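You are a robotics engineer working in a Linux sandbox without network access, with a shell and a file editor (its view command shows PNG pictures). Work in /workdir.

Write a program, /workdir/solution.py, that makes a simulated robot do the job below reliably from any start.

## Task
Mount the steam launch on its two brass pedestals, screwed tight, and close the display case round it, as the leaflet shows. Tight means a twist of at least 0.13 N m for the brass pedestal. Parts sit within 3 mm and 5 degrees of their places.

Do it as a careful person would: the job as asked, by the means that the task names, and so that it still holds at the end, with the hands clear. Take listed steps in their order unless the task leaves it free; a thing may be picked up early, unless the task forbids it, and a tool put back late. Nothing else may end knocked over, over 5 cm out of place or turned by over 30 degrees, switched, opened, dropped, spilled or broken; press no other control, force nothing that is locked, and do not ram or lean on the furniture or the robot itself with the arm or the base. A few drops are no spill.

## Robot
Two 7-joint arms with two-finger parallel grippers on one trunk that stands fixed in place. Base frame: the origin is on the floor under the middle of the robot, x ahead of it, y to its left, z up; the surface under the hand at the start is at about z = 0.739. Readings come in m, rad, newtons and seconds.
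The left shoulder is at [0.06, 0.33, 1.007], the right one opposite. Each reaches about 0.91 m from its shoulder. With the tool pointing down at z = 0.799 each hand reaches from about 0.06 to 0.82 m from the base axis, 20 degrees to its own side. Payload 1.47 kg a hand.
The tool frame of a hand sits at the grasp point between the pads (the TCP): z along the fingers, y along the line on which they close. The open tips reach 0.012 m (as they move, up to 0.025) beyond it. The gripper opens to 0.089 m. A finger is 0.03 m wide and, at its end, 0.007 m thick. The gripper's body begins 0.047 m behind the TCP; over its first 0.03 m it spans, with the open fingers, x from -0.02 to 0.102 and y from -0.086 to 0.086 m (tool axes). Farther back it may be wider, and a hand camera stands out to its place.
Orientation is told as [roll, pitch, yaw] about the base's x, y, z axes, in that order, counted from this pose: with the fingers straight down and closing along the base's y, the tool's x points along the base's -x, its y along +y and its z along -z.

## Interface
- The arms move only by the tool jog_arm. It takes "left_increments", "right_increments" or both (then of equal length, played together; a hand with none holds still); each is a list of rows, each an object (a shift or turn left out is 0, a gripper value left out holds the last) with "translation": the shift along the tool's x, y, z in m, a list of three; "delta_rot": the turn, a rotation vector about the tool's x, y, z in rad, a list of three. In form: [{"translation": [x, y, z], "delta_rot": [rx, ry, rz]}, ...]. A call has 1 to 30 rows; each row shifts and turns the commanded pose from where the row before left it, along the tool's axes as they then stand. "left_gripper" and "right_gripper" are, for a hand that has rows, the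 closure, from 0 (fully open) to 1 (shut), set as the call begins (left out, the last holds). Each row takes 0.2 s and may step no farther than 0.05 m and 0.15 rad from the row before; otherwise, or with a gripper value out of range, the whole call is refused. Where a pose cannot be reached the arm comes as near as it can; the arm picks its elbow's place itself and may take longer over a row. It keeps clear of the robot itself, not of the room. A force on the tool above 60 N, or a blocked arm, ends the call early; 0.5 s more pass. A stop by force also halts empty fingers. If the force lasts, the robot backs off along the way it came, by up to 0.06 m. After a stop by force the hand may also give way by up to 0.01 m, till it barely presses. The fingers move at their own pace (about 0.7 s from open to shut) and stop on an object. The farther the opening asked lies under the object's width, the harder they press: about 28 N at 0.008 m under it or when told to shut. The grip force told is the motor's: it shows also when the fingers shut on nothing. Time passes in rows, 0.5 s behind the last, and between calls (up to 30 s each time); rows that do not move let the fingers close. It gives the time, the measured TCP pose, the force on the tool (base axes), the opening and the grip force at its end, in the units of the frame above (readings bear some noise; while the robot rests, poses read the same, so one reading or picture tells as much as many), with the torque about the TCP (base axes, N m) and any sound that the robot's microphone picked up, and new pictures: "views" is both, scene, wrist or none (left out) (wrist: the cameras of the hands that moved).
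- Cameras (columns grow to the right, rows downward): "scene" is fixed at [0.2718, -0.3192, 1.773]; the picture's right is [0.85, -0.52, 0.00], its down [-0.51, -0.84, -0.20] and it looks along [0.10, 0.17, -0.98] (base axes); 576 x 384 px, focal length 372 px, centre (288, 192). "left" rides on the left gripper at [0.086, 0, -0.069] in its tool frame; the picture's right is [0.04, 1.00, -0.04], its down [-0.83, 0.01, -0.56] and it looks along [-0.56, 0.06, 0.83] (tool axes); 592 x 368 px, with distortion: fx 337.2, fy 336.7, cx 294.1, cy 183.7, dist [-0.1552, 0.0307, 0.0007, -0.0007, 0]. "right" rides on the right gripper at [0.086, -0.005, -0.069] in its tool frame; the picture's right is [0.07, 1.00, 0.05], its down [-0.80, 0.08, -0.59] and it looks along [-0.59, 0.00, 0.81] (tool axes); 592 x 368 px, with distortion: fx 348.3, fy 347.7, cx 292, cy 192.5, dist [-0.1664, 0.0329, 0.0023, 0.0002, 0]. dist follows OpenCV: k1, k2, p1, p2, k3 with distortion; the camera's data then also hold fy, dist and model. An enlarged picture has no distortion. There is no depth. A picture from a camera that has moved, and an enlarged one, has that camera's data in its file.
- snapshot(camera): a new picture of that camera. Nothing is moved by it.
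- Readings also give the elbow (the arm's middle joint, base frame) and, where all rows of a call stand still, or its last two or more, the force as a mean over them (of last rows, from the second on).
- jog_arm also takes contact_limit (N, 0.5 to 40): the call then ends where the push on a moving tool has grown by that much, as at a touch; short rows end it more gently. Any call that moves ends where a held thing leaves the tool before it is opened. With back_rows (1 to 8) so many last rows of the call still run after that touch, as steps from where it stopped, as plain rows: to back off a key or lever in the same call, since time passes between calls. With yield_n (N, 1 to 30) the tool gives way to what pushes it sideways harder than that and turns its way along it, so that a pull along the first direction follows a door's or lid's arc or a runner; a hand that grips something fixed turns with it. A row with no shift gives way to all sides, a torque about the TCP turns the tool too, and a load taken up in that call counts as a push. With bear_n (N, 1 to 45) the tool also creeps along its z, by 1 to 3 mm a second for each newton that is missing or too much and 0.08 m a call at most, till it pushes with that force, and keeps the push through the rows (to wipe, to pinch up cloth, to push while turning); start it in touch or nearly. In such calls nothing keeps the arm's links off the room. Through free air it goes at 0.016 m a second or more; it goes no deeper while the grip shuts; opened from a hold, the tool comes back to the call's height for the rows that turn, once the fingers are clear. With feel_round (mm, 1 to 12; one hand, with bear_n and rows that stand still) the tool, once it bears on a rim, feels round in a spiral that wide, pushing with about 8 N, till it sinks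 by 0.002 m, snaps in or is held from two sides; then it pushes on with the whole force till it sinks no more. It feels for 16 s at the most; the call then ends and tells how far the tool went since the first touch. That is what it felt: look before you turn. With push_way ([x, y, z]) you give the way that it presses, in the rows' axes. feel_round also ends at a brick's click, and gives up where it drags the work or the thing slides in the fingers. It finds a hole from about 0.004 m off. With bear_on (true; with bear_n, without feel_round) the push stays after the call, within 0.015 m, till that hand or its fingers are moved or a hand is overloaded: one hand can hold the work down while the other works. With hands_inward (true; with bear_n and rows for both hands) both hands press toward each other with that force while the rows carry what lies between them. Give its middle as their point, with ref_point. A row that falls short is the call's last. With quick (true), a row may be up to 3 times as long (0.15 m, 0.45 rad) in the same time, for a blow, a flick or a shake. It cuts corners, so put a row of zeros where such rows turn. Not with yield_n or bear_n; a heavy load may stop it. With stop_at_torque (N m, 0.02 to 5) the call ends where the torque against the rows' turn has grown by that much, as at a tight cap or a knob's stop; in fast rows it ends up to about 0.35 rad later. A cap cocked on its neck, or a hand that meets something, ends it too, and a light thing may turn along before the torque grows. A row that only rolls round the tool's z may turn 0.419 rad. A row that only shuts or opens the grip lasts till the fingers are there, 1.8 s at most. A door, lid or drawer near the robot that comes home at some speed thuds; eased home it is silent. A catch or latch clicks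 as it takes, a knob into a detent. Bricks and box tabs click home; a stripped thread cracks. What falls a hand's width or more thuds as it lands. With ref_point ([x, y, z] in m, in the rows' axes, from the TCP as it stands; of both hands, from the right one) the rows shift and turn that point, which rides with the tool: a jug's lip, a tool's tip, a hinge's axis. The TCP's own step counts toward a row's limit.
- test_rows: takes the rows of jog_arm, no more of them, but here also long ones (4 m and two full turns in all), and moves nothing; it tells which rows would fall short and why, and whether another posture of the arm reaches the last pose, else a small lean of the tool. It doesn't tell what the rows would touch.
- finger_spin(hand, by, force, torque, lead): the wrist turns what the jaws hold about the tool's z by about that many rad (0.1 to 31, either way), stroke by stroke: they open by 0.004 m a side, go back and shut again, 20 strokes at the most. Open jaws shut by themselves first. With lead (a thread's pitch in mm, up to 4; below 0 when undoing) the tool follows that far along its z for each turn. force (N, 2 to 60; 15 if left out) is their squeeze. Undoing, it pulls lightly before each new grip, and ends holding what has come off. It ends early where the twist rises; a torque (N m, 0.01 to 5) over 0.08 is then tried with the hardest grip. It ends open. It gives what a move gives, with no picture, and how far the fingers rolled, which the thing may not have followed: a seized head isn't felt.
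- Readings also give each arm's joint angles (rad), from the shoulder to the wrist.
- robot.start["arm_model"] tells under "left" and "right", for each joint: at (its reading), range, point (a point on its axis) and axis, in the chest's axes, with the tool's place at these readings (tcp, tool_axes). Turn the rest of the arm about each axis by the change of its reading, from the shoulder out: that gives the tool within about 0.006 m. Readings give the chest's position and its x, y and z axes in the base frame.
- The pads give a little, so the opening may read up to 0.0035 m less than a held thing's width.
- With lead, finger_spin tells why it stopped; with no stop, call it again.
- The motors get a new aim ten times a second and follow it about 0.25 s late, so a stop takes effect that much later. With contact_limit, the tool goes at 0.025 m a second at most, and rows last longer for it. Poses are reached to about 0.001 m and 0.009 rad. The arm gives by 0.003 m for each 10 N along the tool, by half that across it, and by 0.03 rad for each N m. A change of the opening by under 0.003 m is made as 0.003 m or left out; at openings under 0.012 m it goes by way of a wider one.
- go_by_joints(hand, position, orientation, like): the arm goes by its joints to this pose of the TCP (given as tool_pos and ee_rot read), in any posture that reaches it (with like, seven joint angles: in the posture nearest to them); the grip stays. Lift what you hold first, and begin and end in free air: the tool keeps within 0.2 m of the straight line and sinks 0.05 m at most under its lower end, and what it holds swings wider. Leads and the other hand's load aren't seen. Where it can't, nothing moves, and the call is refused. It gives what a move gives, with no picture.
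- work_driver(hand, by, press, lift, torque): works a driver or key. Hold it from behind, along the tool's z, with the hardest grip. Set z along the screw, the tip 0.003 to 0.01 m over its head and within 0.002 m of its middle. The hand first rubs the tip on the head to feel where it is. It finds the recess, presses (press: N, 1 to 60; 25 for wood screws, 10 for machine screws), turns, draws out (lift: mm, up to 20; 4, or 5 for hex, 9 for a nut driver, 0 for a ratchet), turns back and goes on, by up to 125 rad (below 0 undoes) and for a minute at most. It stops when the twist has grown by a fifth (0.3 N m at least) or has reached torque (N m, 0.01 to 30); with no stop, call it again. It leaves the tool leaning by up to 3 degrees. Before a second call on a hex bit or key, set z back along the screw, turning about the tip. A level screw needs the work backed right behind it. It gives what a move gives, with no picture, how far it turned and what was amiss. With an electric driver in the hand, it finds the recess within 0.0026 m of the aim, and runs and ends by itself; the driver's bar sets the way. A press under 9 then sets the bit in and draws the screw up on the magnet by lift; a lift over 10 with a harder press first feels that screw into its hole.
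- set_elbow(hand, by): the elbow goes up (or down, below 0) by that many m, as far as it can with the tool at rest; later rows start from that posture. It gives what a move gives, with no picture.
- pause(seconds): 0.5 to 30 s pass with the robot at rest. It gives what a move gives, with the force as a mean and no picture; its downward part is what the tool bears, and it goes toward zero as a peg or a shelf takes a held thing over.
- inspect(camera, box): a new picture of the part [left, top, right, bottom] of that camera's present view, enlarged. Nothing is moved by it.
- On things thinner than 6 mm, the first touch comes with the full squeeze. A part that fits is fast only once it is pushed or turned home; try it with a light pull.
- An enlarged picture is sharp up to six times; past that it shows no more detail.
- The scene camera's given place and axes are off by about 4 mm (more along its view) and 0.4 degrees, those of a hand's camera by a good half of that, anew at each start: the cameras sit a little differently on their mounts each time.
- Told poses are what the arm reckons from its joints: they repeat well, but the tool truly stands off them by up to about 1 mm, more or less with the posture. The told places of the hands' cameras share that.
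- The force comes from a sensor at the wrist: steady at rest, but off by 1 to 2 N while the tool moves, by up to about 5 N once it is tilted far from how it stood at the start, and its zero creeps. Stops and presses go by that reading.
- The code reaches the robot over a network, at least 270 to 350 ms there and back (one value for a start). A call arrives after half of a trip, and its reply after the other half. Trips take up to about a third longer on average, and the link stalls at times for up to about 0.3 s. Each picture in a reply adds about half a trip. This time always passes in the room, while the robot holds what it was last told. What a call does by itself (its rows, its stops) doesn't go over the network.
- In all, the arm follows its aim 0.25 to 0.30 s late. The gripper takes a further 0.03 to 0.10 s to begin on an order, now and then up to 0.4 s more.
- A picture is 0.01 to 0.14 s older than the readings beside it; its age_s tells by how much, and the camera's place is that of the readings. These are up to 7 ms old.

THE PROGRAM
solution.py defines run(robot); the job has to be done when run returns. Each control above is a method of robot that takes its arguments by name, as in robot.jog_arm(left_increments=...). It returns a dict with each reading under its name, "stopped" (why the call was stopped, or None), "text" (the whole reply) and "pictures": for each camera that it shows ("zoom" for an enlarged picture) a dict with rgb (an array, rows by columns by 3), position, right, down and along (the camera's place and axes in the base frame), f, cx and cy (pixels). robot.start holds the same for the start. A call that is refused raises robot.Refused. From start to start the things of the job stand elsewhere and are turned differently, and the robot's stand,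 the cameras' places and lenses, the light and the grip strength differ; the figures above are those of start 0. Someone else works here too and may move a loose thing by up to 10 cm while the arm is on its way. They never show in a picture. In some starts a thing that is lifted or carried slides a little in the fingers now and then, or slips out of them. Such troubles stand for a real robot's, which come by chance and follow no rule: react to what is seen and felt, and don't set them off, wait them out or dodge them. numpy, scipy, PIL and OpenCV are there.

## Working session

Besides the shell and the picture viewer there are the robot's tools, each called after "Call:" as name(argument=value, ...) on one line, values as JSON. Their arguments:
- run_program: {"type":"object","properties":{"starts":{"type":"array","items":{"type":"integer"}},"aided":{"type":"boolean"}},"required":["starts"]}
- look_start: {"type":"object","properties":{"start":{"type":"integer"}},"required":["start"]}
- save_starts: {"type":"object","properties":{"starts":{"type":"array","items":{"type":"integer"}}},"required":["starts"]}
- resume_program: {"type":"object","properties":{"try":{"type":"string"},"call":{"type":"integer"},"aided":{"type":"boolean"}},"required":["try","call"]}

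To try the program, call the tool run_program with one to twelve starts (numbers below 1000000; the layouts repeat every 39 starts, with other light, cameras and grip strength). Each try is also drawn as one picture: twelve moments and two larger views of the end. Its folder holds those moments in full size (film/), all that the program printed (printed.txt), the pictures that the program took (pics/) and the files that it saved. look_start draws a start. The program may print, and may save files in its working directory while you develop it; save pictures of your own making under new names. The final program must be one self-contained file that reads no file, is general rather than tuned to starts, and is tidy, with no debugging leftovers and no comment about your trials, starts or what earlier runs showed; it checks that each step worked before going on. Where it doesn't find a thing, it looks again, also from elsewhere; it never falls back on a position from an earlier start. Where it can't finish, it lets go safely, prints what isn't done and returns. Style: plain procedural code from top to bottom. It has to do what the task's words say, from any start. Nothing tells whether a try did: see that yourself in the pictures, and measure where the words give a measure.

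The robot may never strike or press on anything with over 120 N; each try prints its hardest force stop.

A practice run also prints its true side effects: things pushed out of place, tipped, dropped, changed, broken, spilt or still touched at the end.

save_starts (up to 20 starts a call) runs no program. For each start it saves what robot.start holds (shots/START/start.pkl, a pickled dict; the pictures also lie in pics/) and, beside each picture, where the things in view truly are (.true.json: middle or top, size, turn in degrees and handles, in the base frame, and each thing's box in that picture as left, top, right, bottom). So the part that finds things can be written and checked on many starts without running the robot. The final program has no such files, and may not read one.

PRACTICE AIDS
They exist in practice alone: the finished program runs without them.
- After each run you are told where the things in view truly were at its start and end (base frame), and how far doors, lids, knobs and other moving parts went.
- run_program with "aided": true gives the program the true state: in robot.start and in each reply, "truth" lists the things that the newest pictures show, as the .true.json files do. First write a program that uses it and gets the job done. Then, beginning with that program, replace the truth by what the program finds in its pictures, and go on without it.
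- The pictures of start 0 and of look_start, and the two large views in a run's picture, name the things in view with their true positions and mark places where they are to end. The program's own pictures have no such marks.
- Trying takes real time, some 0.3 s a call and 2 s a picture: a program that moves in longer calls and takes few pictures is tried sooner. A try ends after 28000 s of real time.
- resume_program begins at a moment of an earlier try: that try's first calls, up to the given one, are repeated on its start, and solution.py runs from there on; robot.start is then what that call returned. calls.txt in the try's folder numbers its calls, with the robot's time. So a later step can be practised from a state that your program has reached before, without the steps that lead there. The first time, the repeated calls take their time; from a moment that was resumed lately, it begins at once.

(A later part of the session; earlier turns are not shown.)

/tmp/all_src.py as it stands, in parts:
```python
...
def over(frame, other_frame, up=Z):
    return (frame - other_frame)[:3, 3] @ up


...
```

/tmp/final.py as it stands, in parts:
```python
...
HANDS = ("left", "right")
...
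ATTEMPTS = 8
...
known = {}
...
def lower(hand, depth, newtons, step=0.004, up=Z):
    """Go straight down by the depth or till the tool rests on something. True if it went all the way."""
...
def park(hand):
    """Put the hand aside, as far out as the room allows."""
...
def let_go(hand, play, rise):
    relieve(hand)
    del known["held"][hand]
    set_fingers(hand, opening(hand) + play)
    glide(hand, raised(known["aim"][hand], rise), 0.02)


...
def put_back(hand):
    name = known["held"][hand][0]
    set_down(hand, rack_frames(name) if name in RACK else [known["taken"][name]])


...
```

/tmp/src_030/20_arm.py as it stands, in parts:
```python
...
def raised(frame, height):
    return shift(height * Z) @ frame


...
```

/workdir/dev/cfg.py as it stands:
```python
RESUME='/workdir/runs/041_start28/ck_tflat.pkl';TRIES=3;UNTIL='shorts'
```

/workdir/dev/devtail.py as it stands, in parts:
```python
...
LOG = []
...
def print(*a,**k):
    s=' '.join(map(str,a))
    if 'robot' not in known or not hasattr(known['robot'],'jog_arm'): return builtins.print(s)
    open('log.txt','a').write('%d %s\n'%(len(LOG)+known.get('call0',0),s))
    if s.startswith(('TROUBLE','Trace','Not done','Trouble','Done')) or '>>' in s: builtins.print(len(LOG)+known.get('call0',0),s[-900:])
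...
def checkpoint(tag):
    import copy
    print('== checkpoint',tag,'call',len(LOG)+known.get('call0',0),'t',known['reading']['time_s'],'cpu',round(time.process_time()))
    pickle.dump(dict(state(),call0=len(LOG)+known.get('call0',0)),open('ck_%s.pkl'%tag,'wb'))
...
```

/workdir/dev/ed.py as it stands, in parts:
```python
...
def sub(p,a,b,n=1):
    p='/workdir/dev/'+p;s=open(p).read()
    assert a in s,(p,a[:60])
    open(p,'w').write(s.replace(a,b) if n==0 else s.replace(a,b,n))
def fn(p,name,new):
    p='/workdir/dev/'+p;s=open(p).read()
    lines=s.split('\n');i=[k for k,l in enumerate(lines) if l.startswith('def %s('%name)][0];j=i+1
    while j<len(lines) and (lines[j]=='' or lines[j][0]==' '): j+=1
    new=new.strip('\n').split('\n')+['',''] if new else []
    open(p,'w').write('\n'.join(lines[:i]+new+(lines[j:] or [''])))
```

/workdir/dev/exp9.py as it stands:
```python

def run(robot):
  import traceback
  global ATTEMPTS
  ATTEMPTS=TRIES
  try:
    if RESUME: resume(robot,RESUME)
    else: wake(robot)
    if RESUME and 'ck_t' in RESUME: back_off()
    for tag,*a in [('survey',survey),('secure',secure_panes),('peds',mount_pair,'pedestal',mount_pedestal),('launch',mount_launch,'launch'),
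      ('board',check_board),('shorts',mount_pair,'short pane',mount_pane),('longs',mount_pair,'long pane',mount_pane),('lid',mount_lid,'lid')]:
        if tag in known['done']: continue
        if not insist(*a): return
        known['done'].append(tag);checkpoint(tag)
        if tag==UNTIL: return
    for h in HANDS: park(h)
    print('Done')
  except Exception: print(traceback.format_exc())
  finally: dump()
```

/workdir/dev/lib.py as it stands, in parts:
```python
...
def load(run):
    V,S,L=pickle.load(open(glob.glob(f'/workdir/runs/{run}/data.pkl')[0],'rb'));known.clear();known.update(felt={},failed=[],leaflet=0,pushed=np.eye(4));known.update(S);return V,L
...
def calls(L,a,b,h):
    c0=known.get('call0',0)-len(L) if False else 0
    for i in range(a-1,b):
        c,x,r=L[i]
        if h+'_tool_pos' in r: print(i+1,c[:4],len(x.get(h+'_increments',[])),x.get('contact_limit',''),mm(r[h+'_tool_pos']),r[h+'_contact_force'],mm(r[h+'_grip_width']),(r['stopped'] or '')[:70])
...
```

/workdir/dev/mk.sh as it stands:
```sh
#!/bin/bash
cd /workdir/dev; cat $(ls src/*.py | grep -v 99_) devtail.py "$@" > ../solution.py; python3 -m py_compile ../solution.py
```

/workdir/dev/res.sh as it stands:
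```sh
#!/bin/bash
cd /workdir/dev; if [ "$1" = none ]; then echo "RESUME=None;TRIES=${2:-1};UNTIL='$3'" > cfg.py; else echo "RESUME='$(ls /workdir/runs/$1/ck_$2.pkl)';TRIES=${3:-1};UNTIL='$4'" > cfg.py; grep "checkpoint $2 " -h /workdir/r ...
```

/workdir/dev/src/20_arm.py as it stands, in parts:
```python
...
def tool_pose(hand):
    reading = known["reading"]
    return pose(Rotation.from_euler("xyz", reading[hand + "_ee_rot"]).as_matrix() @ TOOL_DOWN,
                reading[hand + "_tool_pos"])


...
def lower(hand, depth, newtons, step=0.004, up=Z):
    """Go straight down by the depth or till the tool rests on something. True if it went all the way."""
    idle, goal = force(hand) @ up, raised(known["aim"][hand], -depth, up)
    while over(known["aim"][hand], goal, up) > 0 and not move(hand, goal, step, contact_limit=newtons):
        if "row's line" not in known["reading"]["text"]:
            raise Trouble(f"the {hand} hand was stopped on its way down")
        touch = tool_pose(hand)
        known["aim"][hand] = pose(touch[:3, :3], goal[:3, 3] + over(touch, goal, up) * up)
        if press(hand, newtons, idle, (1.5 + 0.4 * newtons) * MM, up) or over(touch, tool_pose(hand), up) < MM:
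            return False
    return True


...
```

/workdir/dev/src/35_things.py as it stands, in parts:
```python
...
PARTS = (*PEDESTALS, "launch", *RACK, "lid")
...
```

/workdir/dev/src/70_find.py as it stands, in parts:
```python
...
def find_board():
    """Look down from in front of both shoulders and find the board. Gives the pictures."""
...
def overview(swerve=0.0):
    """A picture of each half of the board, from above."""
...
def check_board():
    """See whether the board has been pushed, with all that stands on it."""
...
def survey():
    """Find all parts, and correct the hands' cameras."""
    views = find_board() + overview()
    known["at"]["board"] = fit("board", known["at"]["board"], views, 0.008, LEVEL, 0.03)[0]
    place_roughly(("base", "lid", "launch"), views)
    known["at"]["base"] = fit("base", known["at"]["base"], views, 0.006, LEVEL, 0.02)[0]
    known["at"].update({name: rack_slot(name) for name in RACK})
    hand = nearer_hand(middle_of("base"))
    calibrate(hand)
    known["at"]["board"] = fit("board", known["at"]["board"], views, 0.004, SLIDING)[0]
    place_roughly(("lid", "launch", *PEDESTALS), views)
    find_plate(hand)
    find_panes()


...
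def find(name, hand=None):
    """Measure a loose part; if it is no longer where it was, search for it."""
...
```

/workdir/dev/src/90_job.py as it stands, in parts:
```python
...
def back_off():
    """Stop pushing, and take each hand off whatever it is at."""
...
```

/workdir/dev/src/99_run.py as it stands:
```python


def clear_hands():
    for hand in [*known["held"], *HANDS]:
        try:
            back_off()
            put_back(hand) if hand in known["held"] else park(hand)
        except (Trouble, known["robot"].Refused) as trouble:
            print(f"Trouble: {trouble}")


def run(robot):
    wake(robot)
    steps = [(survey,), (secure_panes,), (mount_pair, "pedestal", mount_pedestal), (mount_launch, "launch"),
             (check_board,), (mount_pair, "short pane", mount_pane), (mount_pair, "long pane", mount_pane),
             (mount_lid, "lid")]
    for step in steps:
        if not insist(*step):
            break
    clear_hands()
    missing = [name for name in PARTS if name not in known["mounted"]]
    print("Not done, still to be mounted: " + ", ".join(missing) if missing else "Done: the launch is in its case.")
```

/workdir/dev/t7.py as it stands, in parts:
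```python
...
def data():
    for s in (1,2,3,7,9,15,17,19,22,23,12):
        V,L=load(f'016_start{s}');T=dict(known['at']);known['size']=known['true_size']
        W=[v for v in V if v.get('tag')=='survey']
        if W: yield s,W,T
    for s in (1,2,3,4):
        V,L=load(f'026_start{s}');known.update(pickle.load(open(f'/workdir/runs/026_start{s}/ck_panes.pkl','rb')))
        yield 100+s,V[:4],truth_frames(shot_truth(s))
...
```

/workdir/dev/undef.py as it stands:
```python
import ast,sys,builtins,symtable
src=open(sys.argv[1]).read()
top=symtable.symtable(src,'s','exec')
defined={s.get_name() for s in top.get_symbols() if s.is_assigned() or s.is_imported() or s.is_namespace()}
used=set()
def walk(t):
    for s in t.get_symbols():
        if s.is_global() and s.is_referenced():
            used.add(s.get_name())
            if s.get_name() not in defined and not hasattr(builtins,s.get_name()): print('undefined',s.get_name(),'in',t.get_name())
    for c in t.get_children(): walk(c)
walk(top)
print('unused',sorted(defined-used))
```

```bash
cd /workdir/dev && ./lg 043_start28 | head -70
```

```text
258 board 0.91 0.91 [0.04 -0.44 0. ] mm [-0. 0. -0.3] mrad
258 == checkpoint board call 258 t 634.1 cpu 2
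258 plan short pane 2 [('left', 0.0, 0.0)]
258 plan short pane 2 [('left', 0.0, 0.0)]
258 plan short pane 1 [('left', -0.18, 0.0), ('left', -0.62, 0.62), ('right', -0.71, 0.56)]
269 search [(0.7, -0.05, 'err [-96.1 26.1 -0.4]'), (0.53, 0.26, 'err [0.6 -1.1 1.8]')]
273 measure short pane 1 left 1.02 err [-1.4 0. -0.6] 0.0
273 plan short pane 1 []
273 plan short pane 1 []
273 plan short pane 1 [('left', -4.55, 3.53), ('left', -5.26, 4.19)]
278 drag left 0.05 [-36.06 126.37 0.25] mm [0. 0.8 -384.5] mrad [1.45 -1.62 -2.1 ] mm [6. 7. 6.5] mrad [1.5 -0.5 6.5]
279 plan short pane 1 [('left', -4.55, 3.53), ('left', -5.26, 4.19)]
283 measure short pane 1 left 0.85 err [-0.4 -0.6 -0.6] 0.0
283 plan short pane 1 [('left', -4.56, 3.53), ('left', -5.27, 4.19)]
286 glance short pane 1 [0.61] [0. 0.6 0. ] mm [0. -0. -0.] mrad err [-0.4 -0.6 0. ]
306 grip short pane 1 left 8.1 2.9 10.8 [-1.11 -0.33 0.54] mm [5.2 0.8 -2. ] mrad [-0.7 -1. 1.5]
310 glance base [0.93, 0.92] [-0.16 -0.04 0. ] mm [-0. -0. 0.] mrad err [-0.5 -0. -0.1]
310 watch ((1.68), array([0.57, 0.14, 1.06]))
314 watch base 0.94 [-0.66 -0.06 0.39] mm [1.2 -0.3 0.1] mrad
314 in hand short pane 1 0.91 [1.35 0. -1.47] mm [-0. 1.6 -0. ] mrad err [0. 0. -0.8]
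317 watch base 0.92 [-0.62 -0.04 0.31] mm [0.6 -0.1 0.3] mrad
317 in hand short pane 1 0.89 [0.02 0. 0.04] mm [0. 1. -0.] mrad err [-0.1 0.7 -0.4]
318 over [0.21 0.59 4.61] mm [5. -1.2 -1.7] mrad
320 watch base 0.91 [-0.5 -0.05 0.37] mm [0.7 0.1 0.5] mrad
320 in hand short pane 1 0.86 [0.08 0. 0.12] mm [-0. -2.3 -0. ] mrad err [-0.5 0.2 -0.8]
320 feel (0, 0, 0) [0.37 0.38 -10.47] mm [5. -3.5 -1.7] mrad [-0.1 -1. -0.4] [0.18, 0.0, 0.01]
325 down [-0.76 0.15 -0.08] mm [2. 1.5 -1.7] mrad [-0.8 -0.6 9.2] [0.17, 0.07, -0.01]
333 confirm short pane 1 0.94 0.99 [0.29 0.04 0.68] mm [-0. -5.2 0.9] mrad
333 == checkpoint s1 call 333 t 808.9 cpu 36
333 plan short pane 2 [('left', 0.0, 0.0)]
333 plan short pane 1 [('left', 0.0, 0.0), ('right', -1.66, 0.96)]
333 plan short pane 2 [('left', -0.36, 0.0)]
333 plan short pane 2 [('left', 0.0, 0.0)]
337 measure short pane 2 left 0.87 err [-0.3 -0.4 -0.4] 1.0
337 plan short pane 2 [('left', 0.0, 0.0)]
339 glance short pane 2 [0.83] [0. 0.22 -0. ] mm [-0. 0. 0.] mrad err [-0.3 -0.2 -0.4]
342 grip short pane 2 left 2.8 2.9 0 [-0.04 -0.25 -0.42] mm [0.1 -2.9 -2.8] mrad [-0.1 -1.2 0. ]
345 glance base [0.92, 0.91] [-0.06 -0.15 -0. ] mm [-0. 0. -2.3] mrad err [-0.6 0.2 -0.1]
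345 watch ((1.68), array([0.6 , -0.07, 1.12]))
347 watch base 0.94 [0.28 0.34 0.83] mm [1.5 -0.4 1.1] mrad
347 in hand short pane 2 0.84 [-0.53 -0. -6.43] mm [0. 5.5 0. ] mrad err [-0.1 0.8 -0.7]
350 watch base 0.93 [0.38 0.34 0.86] mm [1.8 -0.4 1.1] mrad
350 in hand short pane 2 0.85 [-0.44 -0. -0.56] mm [0. -1.2 0. ] mrad err [0.4 0.8 -1.3]
351 over [-0.33 0.81 4.67] mm [-0. -0.6 -6.1] mrad
353 watch base 0.92 [0.31 0.28 0.84] mm [1. -0.4 0.8] mrad
353 in hand short pane 2 0.83 [0.7 -0. 1.18] mm [-0. -1.8 0. ] mrad err [0.4 -0.2 -0. ]
353 feel (0, 0, 0) [0.57 -0.02 -9.65] mm [-0. -2.4 -6.1] mrad [0.2 -1.3 -0.2] [0.13, 0.03, 0.04]
358 down [0.21 -0.03 0.14] mm [0. 1.6 -3.1] mrad [-0.4 -0.6 6.9] [0.12, 0.19, 0.01]
365 confirm short pane 2 0.91 1.0 [0.04 0.28 0.14] mm [-0. -0.6 1. ] mrad
365 == checkpoint s2 call 365 t 870.3 cpu 42
365 == checkpoint shorts call 365 t 870.3 cpu 42
365 == checkpoint end call 365 t 870.3 cpu 42
```

```bash
cd /workdir/dev && ./r <<'E'
V,L=load('043_start28');calls(L,36,58,'left')
E
./res.sh 036_start24 launch 4
```

```text
37 jog_ 1  [274.5 235.7 773.6] [-1.7, -4.4, 5.3] 23.2 
38 jog_ 7 4 [274.2 236.7 772.9] [-1.5, -0.6, 2.9] 23.2 stopped in row 2 (left hand): the force on the tool changed by as much
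39 jog_ 2  [275.2 237.3 773.4] [-3.5, -3.8, 6.1] 23.2 
40 jog_ 1  [276.7 238.3 773.5] [-2.2, -4.1, 4.8] 23.2 
41 jog_ 6 4 [277.3 240.9 773.6] [-1.2, -0.7, 2.0] 23.2 stopped in row 3 (left hand): the force on the tool changed by as much
42 jog_ 2  [278.  241.3 773.6] [-2.4, -3.3, 5.3] 23.2 
43 jog_ 2  [279.6 244.1 773.6] [-1.8, -3.6, 4.6] 23.2 
44 jog_ 5 4 [279.9 245.  773.5] [-1.4, -1.2, 1.4] 23.2 stopped in row 2 (left hand): the force on the tool changed by as much
45 jog_ 2  [280.3 245.9 773.5] [-2.0, -3.5, 4.6] 23.2 
46 jog_ 2  [281.1 247.6 773.4] [-2.7, -4.4, 6.3] 23.2 
47 jog_ 4 4 [282.3 249.3 773.5] [-1.1, -1.5, 1.0] 23.2 stopped in row 3 (left hand): the force on the tool changed by as much
48 jog_ 2  [282.8 250.5 773.5] [-2.3, -4.0, 4.8] 23.2 
49 jog_ 2  [283.4 251.6 773.6] [-2.2, -4.3, 4.9] 23.2 
50 jog_ 2 4 [283.7 252.4 773.7] [-1.1, -1.0, 1.5] 23.2 stopped in row 2 (left hand): the force on the tool changed by as much
51 jog_ 2  [284.5 253.3 773.4] [-2.6, -4.0, 4.6] 23.2 
52 jog_ 2  [285.1 254.6 773.8] [-2.0, -4.0, 4.5] 23.2 
53 jog_ 2 4 [285.5 257.  773.6] [-0.9, -1.0, 2.0] 23.2 stopped in row 2 (left hand): the force on the tool changed by as much
54 jog_ 2  [286.4 258.5 773.1] [-1.2, -2.0, 3.1] 23.2 
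55 jog_ 2  [287.8 260.5 773.5] [-2.2, -3.7, 4.4] 23.2 
56 jog_ 2  [287.3 261.8 772.8] [-0.7, -1.0, 1.5] 8.1 
57 jog_ 12  [287.2 261.1 867.6] [-0.7, -1.5, -0.4] 2.8 
58 go_b 0  [286.9 260.8 867.5] [-0.4, -1.6, -0.1] 2.8 
254 == checkpoint launch call 254 t 660.5 cpu 72
```

```bash
cd /workdir/dev && python3 - <<'E'
from ed import *
sub('src/20_arm.py','''    """Go straight down by the depth or till the tool rests on something. True if it went all the way."""''',
'''    """Go straight down by the depth or till the tool rests on something. True if it went all the way.

    On a slanting or level way, the tool rides up on what it brushes.
    """''')
sub('src/20_arm.py','''        touch = tool_pose(hand)
''','''        touch = tool_pose(hand)
        goal = raised(goal, max(0, over(touch, goal) - over(touch, goal, up) * up[2]))
''')
E
./res.sh 036_start24 launch 4
```

```text
254 == checkpoint launch call 254 t 660.5 cpu 72
```

Call:
resume_program(try="036_start24", call=254, aided=true)

```text
start 24: the program ran to its end; ended at 1130 s after 200 calls; force stops 0; side effects: none; picture: runs/044_start24/film.png
truly, at the start (base frame, m): display case base middle [0.582, -0.105, 0.812], turned -105.0 degrees; model steam launch middle [0.455, 0.006, 0.789], turned -117.0 degrees; display case lid middle [0.49, -0.352, 0.761], turned 177.0 degrees; long pane middle [0.61, 0.191, 0.805], turned -11.0 degrees; short pane middle [0.66, 0.099, 0.805], turned -11.0 degrees; long pane middle [0.603, 0.158, 0.805], turned -11.0 degrees; short pane middle [0.653, 0.066, 0.805], turned -11.0 degrees; brass pedestal middle [0.381, -0.17, 0.757], turned 88.0 degrees; brass pedestal middle [0.433, -0.25, 0.757], turned 13.0 degrees; display case project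 board middle [0.531, -0.116, 0.75], turned -101.0 degrees
truly, at the end (base frame, m): display case base middle [0.584, -0.106, 0.812], turned -107.0 degrees; model steam launch middle [0.584, -0.106, 0.822], turned -107.0 degrees; display case lid middle [0.584, -0.106, 0.887], turned -107.0 degrees; long pane middle [0.537, -0.092, 0.822], turned -107.0 degrees; short pane middle [0.621, 0.016, 0.822], turned -17.0 degrees; long pane middle [0.631, -0.12, 0.822], turned 73.0 degrees; short pane middle [0.548, -0.227, 0.822], turned -17.0 degrees; brass pedestal middle [0.572, -0.147, 0.781], turned 48.0 degrees; brass pedestal middle [0.596, -0.065, 0.781], turned -149.0 degrees
454 Done
```

```bash
cd /workdir/dev && ./lg 044_start24 0 9999 'watch\|in hand\|over\|feel' | head -50
```

```text
263 board 0.92 0.92 [-1.27 -18.12 0. ] mm [-0. 0. -11.6] mrad
263 hunt base 0.42 [48. 33. -1.] 1.0
263 rough base 0.94 err [0.7 -0.4 -0.2]
267 measure base right 0.95 err [0.3 -0.8 -0.2] 1.0
275 long pane 1 (0.96, 0.69) err [0. -0.4 -1.6]
275 long pane 2 (0.88, 0.52) err [-0.2 0.2 -1.4]
275 short pane 1 (0.95, 0.67) err [0.3 -0.4 -1. ]
275 short pane 2 (0.95, 0.68) err [0.5 -0.7 -1.7]
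275 rack [-2.32 -1.87 -1.6 -0.99] [True, True, True, True]
275 == checkpoint board call 275 t 719.0 cpu 10
275 plan short pane 2 [('right', -0.3, 0.2), ('left', -0.94, 0.4)]
275 plan short pane 2 [('left', -0.15, 0.0), ('right', -0.3, 0.2)]
275 plan short pane 1 [('right', -0.41, 0.16), ('left', -0.46, 0.16)]
281 measure short pane 1 right 0.95 err [0.2 -0.6 0.5] 0.999
281 plan short pane 1 [('right', -0.41, 0.16), ('left', -0.46, 0.16)]
283 glance short pane 1 [0.86] [0. 0.23 -0. ] mm [-0. -0. 0.] mrad err [0.2 -0.3 0.5]
286 grip short pane 1 right 3.0 2.88 0 [-0.09 -0.23 -0.38] mm [2.5 -1.8 -0.7] mrad [0.2 -0.6 0. ]
289 glance base [0.95, 0.95] [-0.2 0.17 0. ] mm [-0. 0. -0.4] mrad err [0.5 -0.6 -0.2]
303 down [0.3 0.16 -0. ] mm [-1. 1. -4.4] mrad [-4.4 -3.1 9.9] [0.01, 0.21, 0.1]
310 confirm short pane 1 0.81 1.0 [0.07 0.33 0.1 ] mm [0. -1.2 -0.3] mrad
310 == checkpoint s1 call 310 t 803.2 cpu 17
310 plan short pane 2 [('left', -0.04, 0.0), ('right', -0.28, 0.2)]
310 plan short pane 1 [('right', -0.2, 0.2), ('left', -0.62, 0.4)]
310 plan short pane 2 [('right', -0.63, 0.2), ('left', -1.29, 0.4)]
310 plan short pane 2 [('left', -0.04, 0.0), ('right', -0.28, 0.2)]
315 measure short pane 2 left 0.92 err [0.2 -0.2 -0.4] 0.999
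315 plan short pane 2 [('left', -0.04, 0.0), ('right', -0.29, 0.2)]
317 glance short pane 2 [0.88] [0. -0.17 -0. ] mm [-0. 0. 0.] mrad err [0.2 -0.4 -0.4]
320 grip short pane 2 left 3.0 2.88 0 [-0.16 0.06 0.8 ] mm [3.2 2.5 -0.6] mrad [0.3 1.3 0.4]
323 glance base [0.93, 0.93] [-0.13 -0.21 0. ] mm [-0. -0. 0.1] mrad err [0.3 -0.5 -0.2]
336 down [0.73 0.25 -0.33] mm [2. 1.3 -0.8] mrad [-3.1 2.8 8. ] [-0.01, 0.15, 0.0]
344 confirm short pane 2 0.9 1.0 [-0.05 -0.06 0.08] mm [-0. 1. -1.5] mrad
344 == checkpoint s2 call 344 t 878.3 cpu 24
344 == checkpoint shorts call 344 t 878.3 cpu 24
344 plan long pane 2 [('right', -0.44, 0.4)]
344 plan long pane 2 [('left', -0.05, 0.0), ('right', -0.44, 0.4)]
344 plan long pane 1 [('right', -0.27, 0.2), ('left', -0.44, 0.0)]
351 measure long pane 1 right 1.26 err [0.9 -1.2 -0. ] 0.999
351 plan long pane 1 [('right', -0.27, 0.2), ('left', -0.44, 0.0)]
353 glance long pane 1 [0.96] [0. 0.13 0. ] mm [-0. -0. 0.] mrad err [1. -1. -0.]
356 grip long pane 1 right 3.0 2.88 0 [-0.17 -0.38 0.36] mm [2.3 1.2 -1.6] mrad [0.2 0.3 0.1]
359 glance base [0.92, 0.94] [0.26 0.67 0. ] mm [0. 0. 0.1] mrad err [1.1 -0.7 -0.2]
374 down [1.21 -0.61 0.29] mm [-2. -3.4 2.9] mrad [-1.9 -0.2 7.1] [0.25, 0.02, 0.01]
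381 confirm long pane 1 0.88 1.0 [0.04 0.47 -0.1 ] mm [-0. -0.8 0. ] mrad
381 == checkpoint l1 call 381 t 960.8 cpu 31
381 plan long pane 2 [('left', -0.01, 0.0), ('right', -0.44, 0.4)]
381 plan long pane 1 [('right', 0.0, 0.0), ('left', -0.85, 0.8)]
381 plan long pane 2 [('right', -0.79, 0.4)]
381 plan long pane 2 [('left', -0.01, 0.0), ('right', -0.44, 0.4)]
387 measure long pane 2 left 1.2 err [0.1 -0. -0.9] 0.999
```

```bash
cd /workdir/dev && python3 - <<'E'
from ed import *
fn('src/99_run.py','clear_hands','')
fn('src/90_job.py','insist','''def went_well(step, *arguments):
    try:
        step(*arguments)
    except (Trouble, known["robot"].Refused, ValueError, IndexError) as trouble:
        print(f"Trouble: {trouble}")
        if not isinstance(trouble, Trouble): import traceback; print(traceback.format_exc())  # DEV
        checkpoint("t%d" % (len(LOG) + known.get("call0", 0)))  # DEV
        return False
    return True


def recover(thoroughly):
    """Back off and find what was lost; if need be, also put the held part back or look at the whole board."""
    back_off()
    if thoroughly and known["held"]:
        put_back(*known["held"])
        find("base")
    elif thoroughly:
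        check_board()
    for name in sorted(known["lost"] & {"base", *PARTS}):
        find(name)


def insist(step, *arguments):
    """Do a step, and again from wherever it went wrong. True once it is done."""
    loads = []
    for attempt in range(ATTEMPTS):
        if stuck := len(loads) > 1 and loads[-1] == loads[-2]:
            loads = []
        ready = not attempt or (went_well(back_off) if step is survey else went_well(recover, stuck))
        if ready and went_well(step, *arguments):
            return True
        loads.append([*known["held"]])
    return False


def leave_here(hand):
    lower(hand, 0.3, 3)
    let_go(hand, 0.012, 0.05)


def clear_hands():
    went_well(back_off)
    for way_of_letting_go, hand in product((put_back, leave_here), HANDS):
        if hand in known["held"]:
            went_well(way_of_letting_go, hand)
    for hand in HANDS:
        went_well(park, hand)
''')
sub('exp9.py',"    for h in HANDS: park(h)\n","    clear_hands()\n")
sub('src/70_find.py','''    views = find_board() + overview()
''','''    known["lost"].clear()
    views = find_board() + overview()
''')
E
./res.sh none 10; ./final.sh /tmp/final.py
```

```text
unused ['run', 'skin_of']
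/tmp/final.py:1239 long 122
/tmp/final.py:1653 long 122
2407 /tmp/final.py
```

Call:
run_program(starts=[32,34,35,36,37,38,53,58], aided=true)

```text
start 32: the program ran to its end; ended at 1006 s after 445 calls; force stops 0; side effects: none; picture: runs/045_start32/film.png
truly, at the start (base frame, m): display case base middle [0.525, 0.234, 0.817], turned -69.0 degrees; model steam launch middle [0.306, 0.297, 0.789], turned 96.0 degrees; display case lid middle [0.593, -0.114, 0.766], turned 125.0 degrees; long pane middle [0.424, 0.533, 0.81], turned 13.0 degrees; short pane middle [0.508, 0.47, 0.81], turned 13.0 degrees; long pane middle [0.432, 0.5, 0.81], turned 13.0 degrees; short pane middle [0.516, 0.436, 0.81], turned 13.0 degrees; brass pedestal middle [0.414, 0.127, 0.762], turned 28.0 degrees; brass pedestal middle [0.438, 0.064, 0.762], turned 108.0 degrees; display case project board middle [0.478, 0.215, 0.754], turned -77.0 degrees
truly, at the end (base frame, m): display case base middle [0.526, 0.234, 0.817], turned -69.0 degrees; model steam launch middle [0.526, 0.234, 0.827], turned -69.0 degrees; display case lid middle [0.526, 0.234, 0.894], turned 111.0 degrees; long pane middle [0.572, 0.252, 0.827], turned -69.0 degrees; short pane middle [0.572, 0.113, 0.827], turned 21.0 degrees; long pane middle [0.479, 0.216, 0.827], turned -69.0 degrees; short pane middle [0.479, 0.355, 0.827], turned 21.0 degrees
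445 Done

start 34: the program ran to its end; ended at 970 s after 433 calls; force stops 0; side effects: none; picture: runs/045_start34/film.png
truly, at the start (base frame, m): display case base middle [0.489, 0.089, 0.823], turned 80.0 degrees; model steam launch middle [0.294, 0.169, 0.795], turned -96.0 degrees; display case lid middle [0.439, -0.226, 0.772], turned 178.0 degrees; long pane middle [0.426, 0.401, 0.816], turned 4.0 degrees; short pane middle [0.499, 0.324, 0.816], turned 4.0 degrees; long pane middle [0.428, 0.367, 0.816], turned 4.0 degrees; short pane middle [0.502, 0.29, 0.816], turned 4.0 degrees; brass pedestal middle [0.283, -0.028, 0.768], turned -29.0 degrees; brass pedestal middle [0.534, -0.106, 0.768], turned 10.0 degrees; display case project board middle [0.43, 0.077, 0.76], turned -86.0 degrees
truly, at the end (base frame, m): display case base middle [0.49, 0.089, 0.823], turned 79.0 degrees; model steam launch middle [0.49, 0.089, 0.834], turned 79.0 degrees; display case lid middle [0.49, 0.089, 0.901], turned 79.0 degrees; long pane middle [0.54, 0.08, 0.834], turned -101.0 degrees; short pane middle [0.466, -0.039, 0.834], turned -11.0 degrees; long pane middle [0.44, 0.099, 0.834], turned -101.0 degrees; short pane middle [0.514, 0.217, 0.834], turned -11.0 degrees; brass pedestal middle [0.498, 0.132, 0.792], turned 128.0 degrees; blue club t-shirt middle [0.613, 0.638, 0.783], its own corners (two of the hem, then the upper outer ends) [[0.608, 0.719, 0.749], [0.635, 0.646, 0.749], [0.517, 0.611, 0.749], [0.679, 0.707, 0.75]], the middle of its top edge [0.571, 0.541, 0.749], 17% lying open; laundry basket middle [0.602, 0.646, 0.786], turned -174.0 degrees
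433 Done

start 35: the program ran to its end; ended at 980 s after 408 calls; force stops 0; side effects: none; picture: runs/045_start35/film.png
truly, at the start (base frame, m): display case base middle [0.537, -0.078, 0.825], turned -96.0 degrees; model steam launch middle [0.381, 0.125, 0.797], turned -40.0 degrees; display case lid middle [0.461, -0.393, 0.774], turned -127.0 degrees; long pane middle [0.531, 0.241, 0.818], turned -6.0 degrees; short pane middle [0.589, 0.155, 0.818], turned -6.0 degrees; long pane middle [0.528, 0.207, 0.818], turned -6.0 degrees; short pane middle [0.586, 0.121, 0.818], turned -6.0 degrees; brass pedestal middle [0.423, -0.195, 0.77], turned 110.0 degrees; brass pedestal middle [0.383, -0.235, 0.774], turned 49.0 degrees; display case project board middle [0.481, -0.072, 0.763], turned -96.0 degrees
truly, at the end (base frame, m): display case base middle [0.538, -0.079, 0.825], turned -96.0 degrees; model steam launch middle [0.538, -0.079, 0.835], turned -96.0 degrees; display case lid middle [0.538, -0.079, 0.9], turned -96.0 degrees; long pane middle [0.489, -0.074, 0.835], turned -96.0 degrees; short pane middle [0.552, 0.047, 0.835], turned -6.0 degrees; long pane middle [0.587, -0.085, 0.835], turned 84.0 degrees; short pane middle [0.525, -0.205, 0.835], turned -6.0 degrees
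408 Done

start 36: the program ran to its end; ended at 1002 s after 410 calls; force stops 0; side effects: none; picture: runs/045_start36/film.png
truly, at the start (base frame, m): display case base middle [0.624, 0.197, 0.817], turned -86.0 degrees; model steam launch middle [0.39, 0.329, 0.776], turned 127.0 degrees; display case lid middle [0.602, -0.141, 0.767], turned -154.0 degrees; long pane middle [0.517, 0.517, 0.81], turned 10.0 degrees; short pane middle [0.595, 0.45, 0.81], turned 10.0 degrees; long pane middle [0.522, 0.484, 0.81], turned 10.0 degrees; short pane middle [0.601, 0.417, 0.81], turned 10.0 degrees; brass pedestal middle [0.42, 0.165, 0.763], turned -16.0 degrees; brass pedestal middle [0.535, 0.054, 0.763], turned -36.0 degrees; display case project board middle [0.552, 0.204, 0.756], turned -80.0 degrees
truly, at the end (base frame, m): display case base middle [0.625, 0.196, 0.817], turned -86.0 degrees; model steam launch middle [0.625, 0.196, 0.827], turned -86.0 degrees; display case lid middle [0.624, 0.195, 0.892], turned -86.0 degrees; long pane middle [0.673, 0.2, 0.827], turned -86.0 degrees; short pane middle [0.633, 0.07, 0.827], turned 4.0 degrees; long pane middle [0.575, 0.193, 0.827], turned -86.0 degrees; short pane middle [0.615, 0.322, 0.827], turned 4.0 degrees; brass pedestal middle [0.628, 0.154, 0.787], turned -127.0 degrees; brass pedestal middle [0.622, 0.238, 0.787], turned 114.0 degrees
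410 Done

start 37: the program ran to its end; ended at 1110 s after 464 calls; force stops 0; side effects: none; picture: runs/045_start37/film.png
truly, at the start (base frame, m): display case base middle [0.55, 0.016, 0.821], turned -93.0 degrees; model steam launch middle [0.386, 0.193, 0.795], turned -80.0 degrees; display case lid middle [0.507, -0.304, 0.769], turned -164.0 degrees; long pane middle [0.488, 0.35, 0.813], turned 2.0 degrees; short pane middle [0.559, 0.271, 0.813], turned 2.0 degrees; long pane middle [0.489, 0.315, 0.813], turned 2.0 degrees; short pane middle [0.56, 0.237, 0.813], turned 2.0 degrees; brass pedestal middle [0.316, -0.068, 0.757], turned -136.0 degrees; brass pedestal middle [0.445, -0.135, 0.765], turned 42.0 degrees; display case project board middle [0.482, 0.026, 0.758], turned -88.0 degrees; display case leaflet middle [0.817, -0.079, 0.874], turned -99.0 degrees
truly, at the end (base frame, m): display case base middle [0.551, 0.017, 0.821], turned -93.0 degrees; model steam launch middle [0.55, 0.016, 0.831], turned -93.0 degrees; display case lid middle [0.551, 0.016, 0.898], turned -93.0 degrees; long pane middle [0.601, 0.014, 0.831], turned -93.0 degrees; short pane middle [0.544, -0.113, 0.831], turned 177.0 degrees; long pane middle [0.5, 0.02, 0.831], turned -93.0 degrees; short pane middle [0.558, 0.146, 0.831], turned -3.0 degrees; brass pedestal middle [0.553, 0.06, 0.79], turned -46.0 degrees
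464 Done

start 38: the program ran to its end; ended at 999 s after 429 calls; force stops 0; side effects: none; picture: runs/045_start38/film.png
truly, at the start (base frame, m): display case base middle [0.561, 0.066, 0.817], turned -97.0 degrees; model steam launch middle [0.398, 0.162, 0.789], turned 98.0 degrees; display case lid middle [0.596, -0.293, 0.766], turned 17.0 degrees; long pane middle [0.508, 0.374, 0.81], turned 7.0 degrees; short pane middle [0.584, 0.303, 0.81], turned 7.0 degrees; long pane middle [0.513, 0.34, 0.81], turned 7.0 degrees; short pane middle [0.589, 0.27, 0.81], turned 7.0 degrees; brass pedestal middle [0.317, 0.164, 0.75], turned -179.0 degrees; brass pedestal middle [0.476, -0.119, 0.762], turned 6.0 degrees; display case project board middle [0.53, 0.058, 0.755], turned -83.0 degrees
truly, at the end (base frame, m): display case base middle [0.563, 0.067, 0.817], turned -97.0 degrees; model steam launch middle [0.563, 0.067, 0.827], turned -97.0 degrees; display case lid middle [0.563, 0.067, 0.892], turned 83.0 degrees; long pane middle [0.612, 0.062, 0.827], turned -97.0 degrees; short pane middle [0.547, -0.059, 0.827], turned -7.0 degrees; long pane middle [0.513, 0.073, 0.827], turned -97.0 degrees; short pane middle [0.577, 0.193, 0.827], turned -7.0 degrees; brass pedestal middle [0.557, 0.025, 0.786], turned 110.0 degrees
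429 Done

start 53: the program ran to its end; ended at 1080 s after 464 calls; force stops 0; side effects: none; picture: runs/045_start53/film.png
truly, at the start (base frame, m): display case base middle [0.558, 0.114, 0.808], turned -114.0 degrees; model steam launch middle [0.337, 0.16, 0.78], turned 100.0 degrees; display case lid middle [0.422, -0.2, 0.758], turned -135.0 degrees; long pane middle [0.462, 0.437, 0.801], turned 2.0 degrees; short pane middle [0.531, 0.359, 0.801], turned 2.0 degrees; long pane middle [0.463, 0.402, 0.801], turned 2.0 degrees; short pane middle [0.531, 0.325, 0.801], turned 2.0 degrees; brass pedestal middle [0.279, -0.02, 0.741], turned -156.0 degrees; brass pedestal middle [0.369, -0.01, 0.757], turned -125.0 degrees; display case project board middle [0.452, 0.12, 0.747], turned -88.0 degrees; display case leaflet middle [0.78, 0.204, 0.863], turned -83.0 degrees; blue club t-shirt middle [0.702, 0.663, 0.77], its own corners (two of the hem, then the upper outer ends) [[0.705, 0.744, 0.736], [0.725, 0.668, 0.736], [0.604, 0.645, 0.736], [0.774, 0.725, 0.738]], the middle of its top edge [0.651, 0.57, 0.736], 17% lying open; laundry basket middle [0.692, 0.672, 0.776], turned -179.0 degrees
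truly, at the end (base frame, m): display case base middle [0.558, 0.115, 0.808], turned -114.0 degrees; model steam launch middle [0.558, 0.116, 0.818], turned -114.0 degrees; display case lid middle [0.557, 0.116, 0.884], turned -114.0 degrees; long pane middle [0.513, 0.136, 0.818], turned -114.0 degrees; short pane middle [0.609, 0.231, 0.818], turned 156.0 degrees; long pane middle [0.602, 0.095, 0.818], turned -114.0 degrees; short pane middle [0.505, 0.0, 0.818], turned -24.0 degrees; brass pedestal middle [0.575, 0.154, 0.778], turned 95.0 degrees; brass pedestal middle [0.54, 0.077, 0.778], turned 179.0 degrees
464 Done

start 58: the program ran to its end; ended at 1037 s after 455 calls; force stops 0; side effects: none; picture: runs/045_start58/film.png
truly, at the start (base frame, m): display case base middle [0.516, -0.007, 0.825], turned -77.0 degrees; model steam launch middle [0.363, 0.046, 0.803], turned 101.0 degrees; display case lid middle [0.501, -0.266, 0.775], turned -160.0 degrees; long pane middle [0.42, 0.327, 0.814], turned 11.0 degrees; short pane middle [0.498, 0.252, 0.818], turned 11.0 degrees; long pane middle [0.425, 0.285, 0.818], turned 11.0 degrees; short pane middle [0.504, 0.22, 0.818], turned 11.0 degrees; brass pedestal middle [0.263, -0.031, 0.759], turned 165.0 degrees; brass pedestal middle [0.434, -0.155, 0.771], turned 38.0 degrees; display case project board middle [0.457, 0.006, 0.764], turned -79.0 degrees; display case leaflet middle [0.754, 0.101, 0.881], turned -88.0 degrees
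truly, at the end (base frame, m): display case base middle [0.518, -0.006, 0.825], turned -77.0 degrees; model steam launch middle [0.518, -0.006, 0.835], turned -77.0 degrees; display case lid middle [0.518, -0.006, 0.9], turned -77.0 degrees; long pane middle [0.565, 0.005, 0.835], turned -77.0 degrees; short pane middle [0.49, 0.117, 0.835], turned 13.0 degrees; long pane middle [0.471, -0.017, 0.835], turned -77.0 degrees; short pane middle [0.546, -0.129, 0.835], turned 13.0 degrees; blue club t-shirt middle [0.616, 0.584, 0.787], its own corners (two of the hem, then the upper outer ends) [[0.609, 0.664, 0.753], [0.638, 0.592, 0.753], [0.522, 0.553, 0.753], [0.68, 0.655, 0.755]], the middle of its top edge [0.578, 0.485, 0.753], 17% lying open; laundry basket middle [0.605, 0.591, 0.791], turned -171.0 degrees
455 Done
```

```bash
cd /workdir/dev && ./r <<'E'
import os,re
for d in sorted(glob.glob('/workdir/runs/0[1-9]*')):
    if not os.path.exists(d+'/data.pkl') or not os.path.exists(d+'/log.txt'): continue
    txt=open(d+'/log.txt').read()
    if 'FAULT' in txt: continue
    ms=re.findall(r'(\d+) T\w+:? .*the (.*) slipped out',txt)
    if not ms: continue
    V,S,L=pickle.load(open(d+'/data.pkl','rb'));c0=S.get('call0',0);o=[]
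    for c,n in ms:
        c=int(c);g=[(int(a),h) for a,h in re.findall(r'(\d+) +grip %s (\w+)'%n,txt) if int(a)<=c]
        if not g: continue
        a,h=g[-1]
        P=np.array([r[h+'_tool_pos'] for _,x,r in L[a-c0-1:c-c0] if h+'_tool_pos' in r])
        rows=sum(len(x.get(h+'_increments',[])) for _,x,r in L[a-c0:c-c0-1]);m=re.search(r'row (\d+)',L[c-c0-1][2]['stopped'] or '')
        o.append('%s r%d+%s up%d lat%d'%(n[:3]+n[-1],rows,m and m[1],(P[-1]-P[0])[2]*1e3,np.linalg.norm((P[-1]-P[0])[:2])*1e3))
    print(d[-11:],'; '.join(o))
E
```

```text
/026_start1 ped2 r3+6 up67 lat99
/027_start1 ped1 r13+3 up61 lat148; lon2 r4+4 up141 lat0
/027_start2 ped1 r0+3 up30 lat0
/027_start4 ped1 r3+22 up190 lat517; ped1 r23+7 up69 lat453; ped2 r22+11 up68 lat81
/027_start8 lauh r4+5 up165 lat20
/028_start1 ped1 r3+11 up45 lat5; ped2 r3+10 up42 lat27; lon1 r4+4 up167 lat15; lon1 r0+4 up29 lat0; lon1 r47+4 up122 lat283
028_start10 sho1 r0+4 up29 lat0
/028_start2 ped1 r3+5 up115 lat3; sho1 r0+None up29 lat0; sho1 r0+4 up29 lat0
/028_start4 ped1 r28+9 up178 lat147
/028_start7 ped2 r3+12 up43 lat8
031_start18 lon1 r160+23 up120 lat2
/031_start4 ped1 r3+9 up180 lat143
/031_start7 lauh r4+1 up39 lat0; lidd r0+4 up40 lat0
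033_start29 ped2 r3+6 up180 lat35; ped1 r0+3 up30 lat0
034_start29 ped2 r0+3 up30 lat0; lidd r4+6 up165 lat19
034_start33 ped1 r3+7 up116 lat101
/034_start8 ped2 r3+21 up141 lat160; ped2 r3+23 up133 lat133; ped2 r66+3 up60 lat141
035_start19 ped1 r3+11 up155 lat147; ped2 r3+22 up79 lat169
035_start21 ped1 r3+9 up179 lat128; ped1 r3+15 up179 lat185
/035_start8 ped1 r18+3 up66 lat211
036_start19 sho1 r4+8 up155 lat106
036_start21 ped1 r3+5 up178 lat2; lauh r3+5 up196 lat0
036_start30 lidd r0+4 up40 lat0
```

```bash
cd /workdir/dev && ls && cat final.sh && wc -l src/* && ./final.sh /tmp/final.py && awk 'length>120{print FILENAME": "FNR": "$0}' /tmp/final.py; python3 undef.py /tmp/final.py
```

```text
carries.py
cfg.py
common.py
devtail.py
drops.pkl
ed.py
exp1.py
exp10.py
exp11.py
exp12.py
exp13.py
exp14.py
exp2.py
exp3.py
exp4.py
exp5.py
exp6.py
exp7.py
exp8.py
exp9.py
final.sh
lg
lib.py
lib0.py
m1.py
m2.py
m3.py
m4.py
meas.py
mk.sh
mont.py
moves.py
paneset.py
panetest.py
pedset.py
pedtest.py
pedtest2.py
r
rep.pkl
res.sh
searchset.py
searchtest.py
shapes0.py
show.py
src
t1.py
t2.py
t3.py
t4.py
t5.py
t6.py
t7.py
t8.py
t9.py
undef.py
#!/bin/bash
cd /workdir/dev; python3 - "${1:-/workdir/solution.py}" <<'P'
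import glob,re,sys
s='\n\n\n'.join(open(f).read().strip('\n') for f in sorted(glob.glob('src/*.py')))
s='\n'.join(l for l in s.split('\n') if not l.endswith('# DEV'))+'\n'
open(sys.argv[1],'w').write(re.sub(r'\n{4,}','\n\n\n',s))
P
python3 undef.py ${1:-/workdir/solution.py}; awk 'length>120{print FILENAME":"NR" long "length}' ${1:-/workdir/solution.py}; wc -l ${1:-/workdir/solution.py}
    28 src/00_head.py
    79 src/10_geom.py
   197 src/20_arm.py
    67 src/30_solids.py
   191 src/35_things.py
    92 src/40_camera.py
   139 src/45_colour.py
   117 src/50_fit.py
   170 src/55_glass.py
   271 src/60_plan.py
   169 src/65_grips.py
   276 src/70_find.py
   195 src/80_handle.py
   134 src/81_relay.py
   150 src/82_pedestal.py
    85 src/84_case.py
    87 src/90_job.py
    13 src/99_run.py
  2460 total
unused ['run', 'skin_of']
/tmp/final.py:1239 long 122
/tmp/final.py:1653 long 122
2407 /tmp/final.py
/tmp/final.py: 1239:     if drifted and room(hand, tool, opening(hand), load=load_points(hand), parked=False) > np.dot(sway, (1, 0.1)) + 0.003:
/tmp/final.py: 1653:     old, new = (fit("board", one, views, 0.006, SLIDING) for one in (before, hunt("board", views, before, *bounds, 4000)))
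unused ['run', 'skin_of']
```

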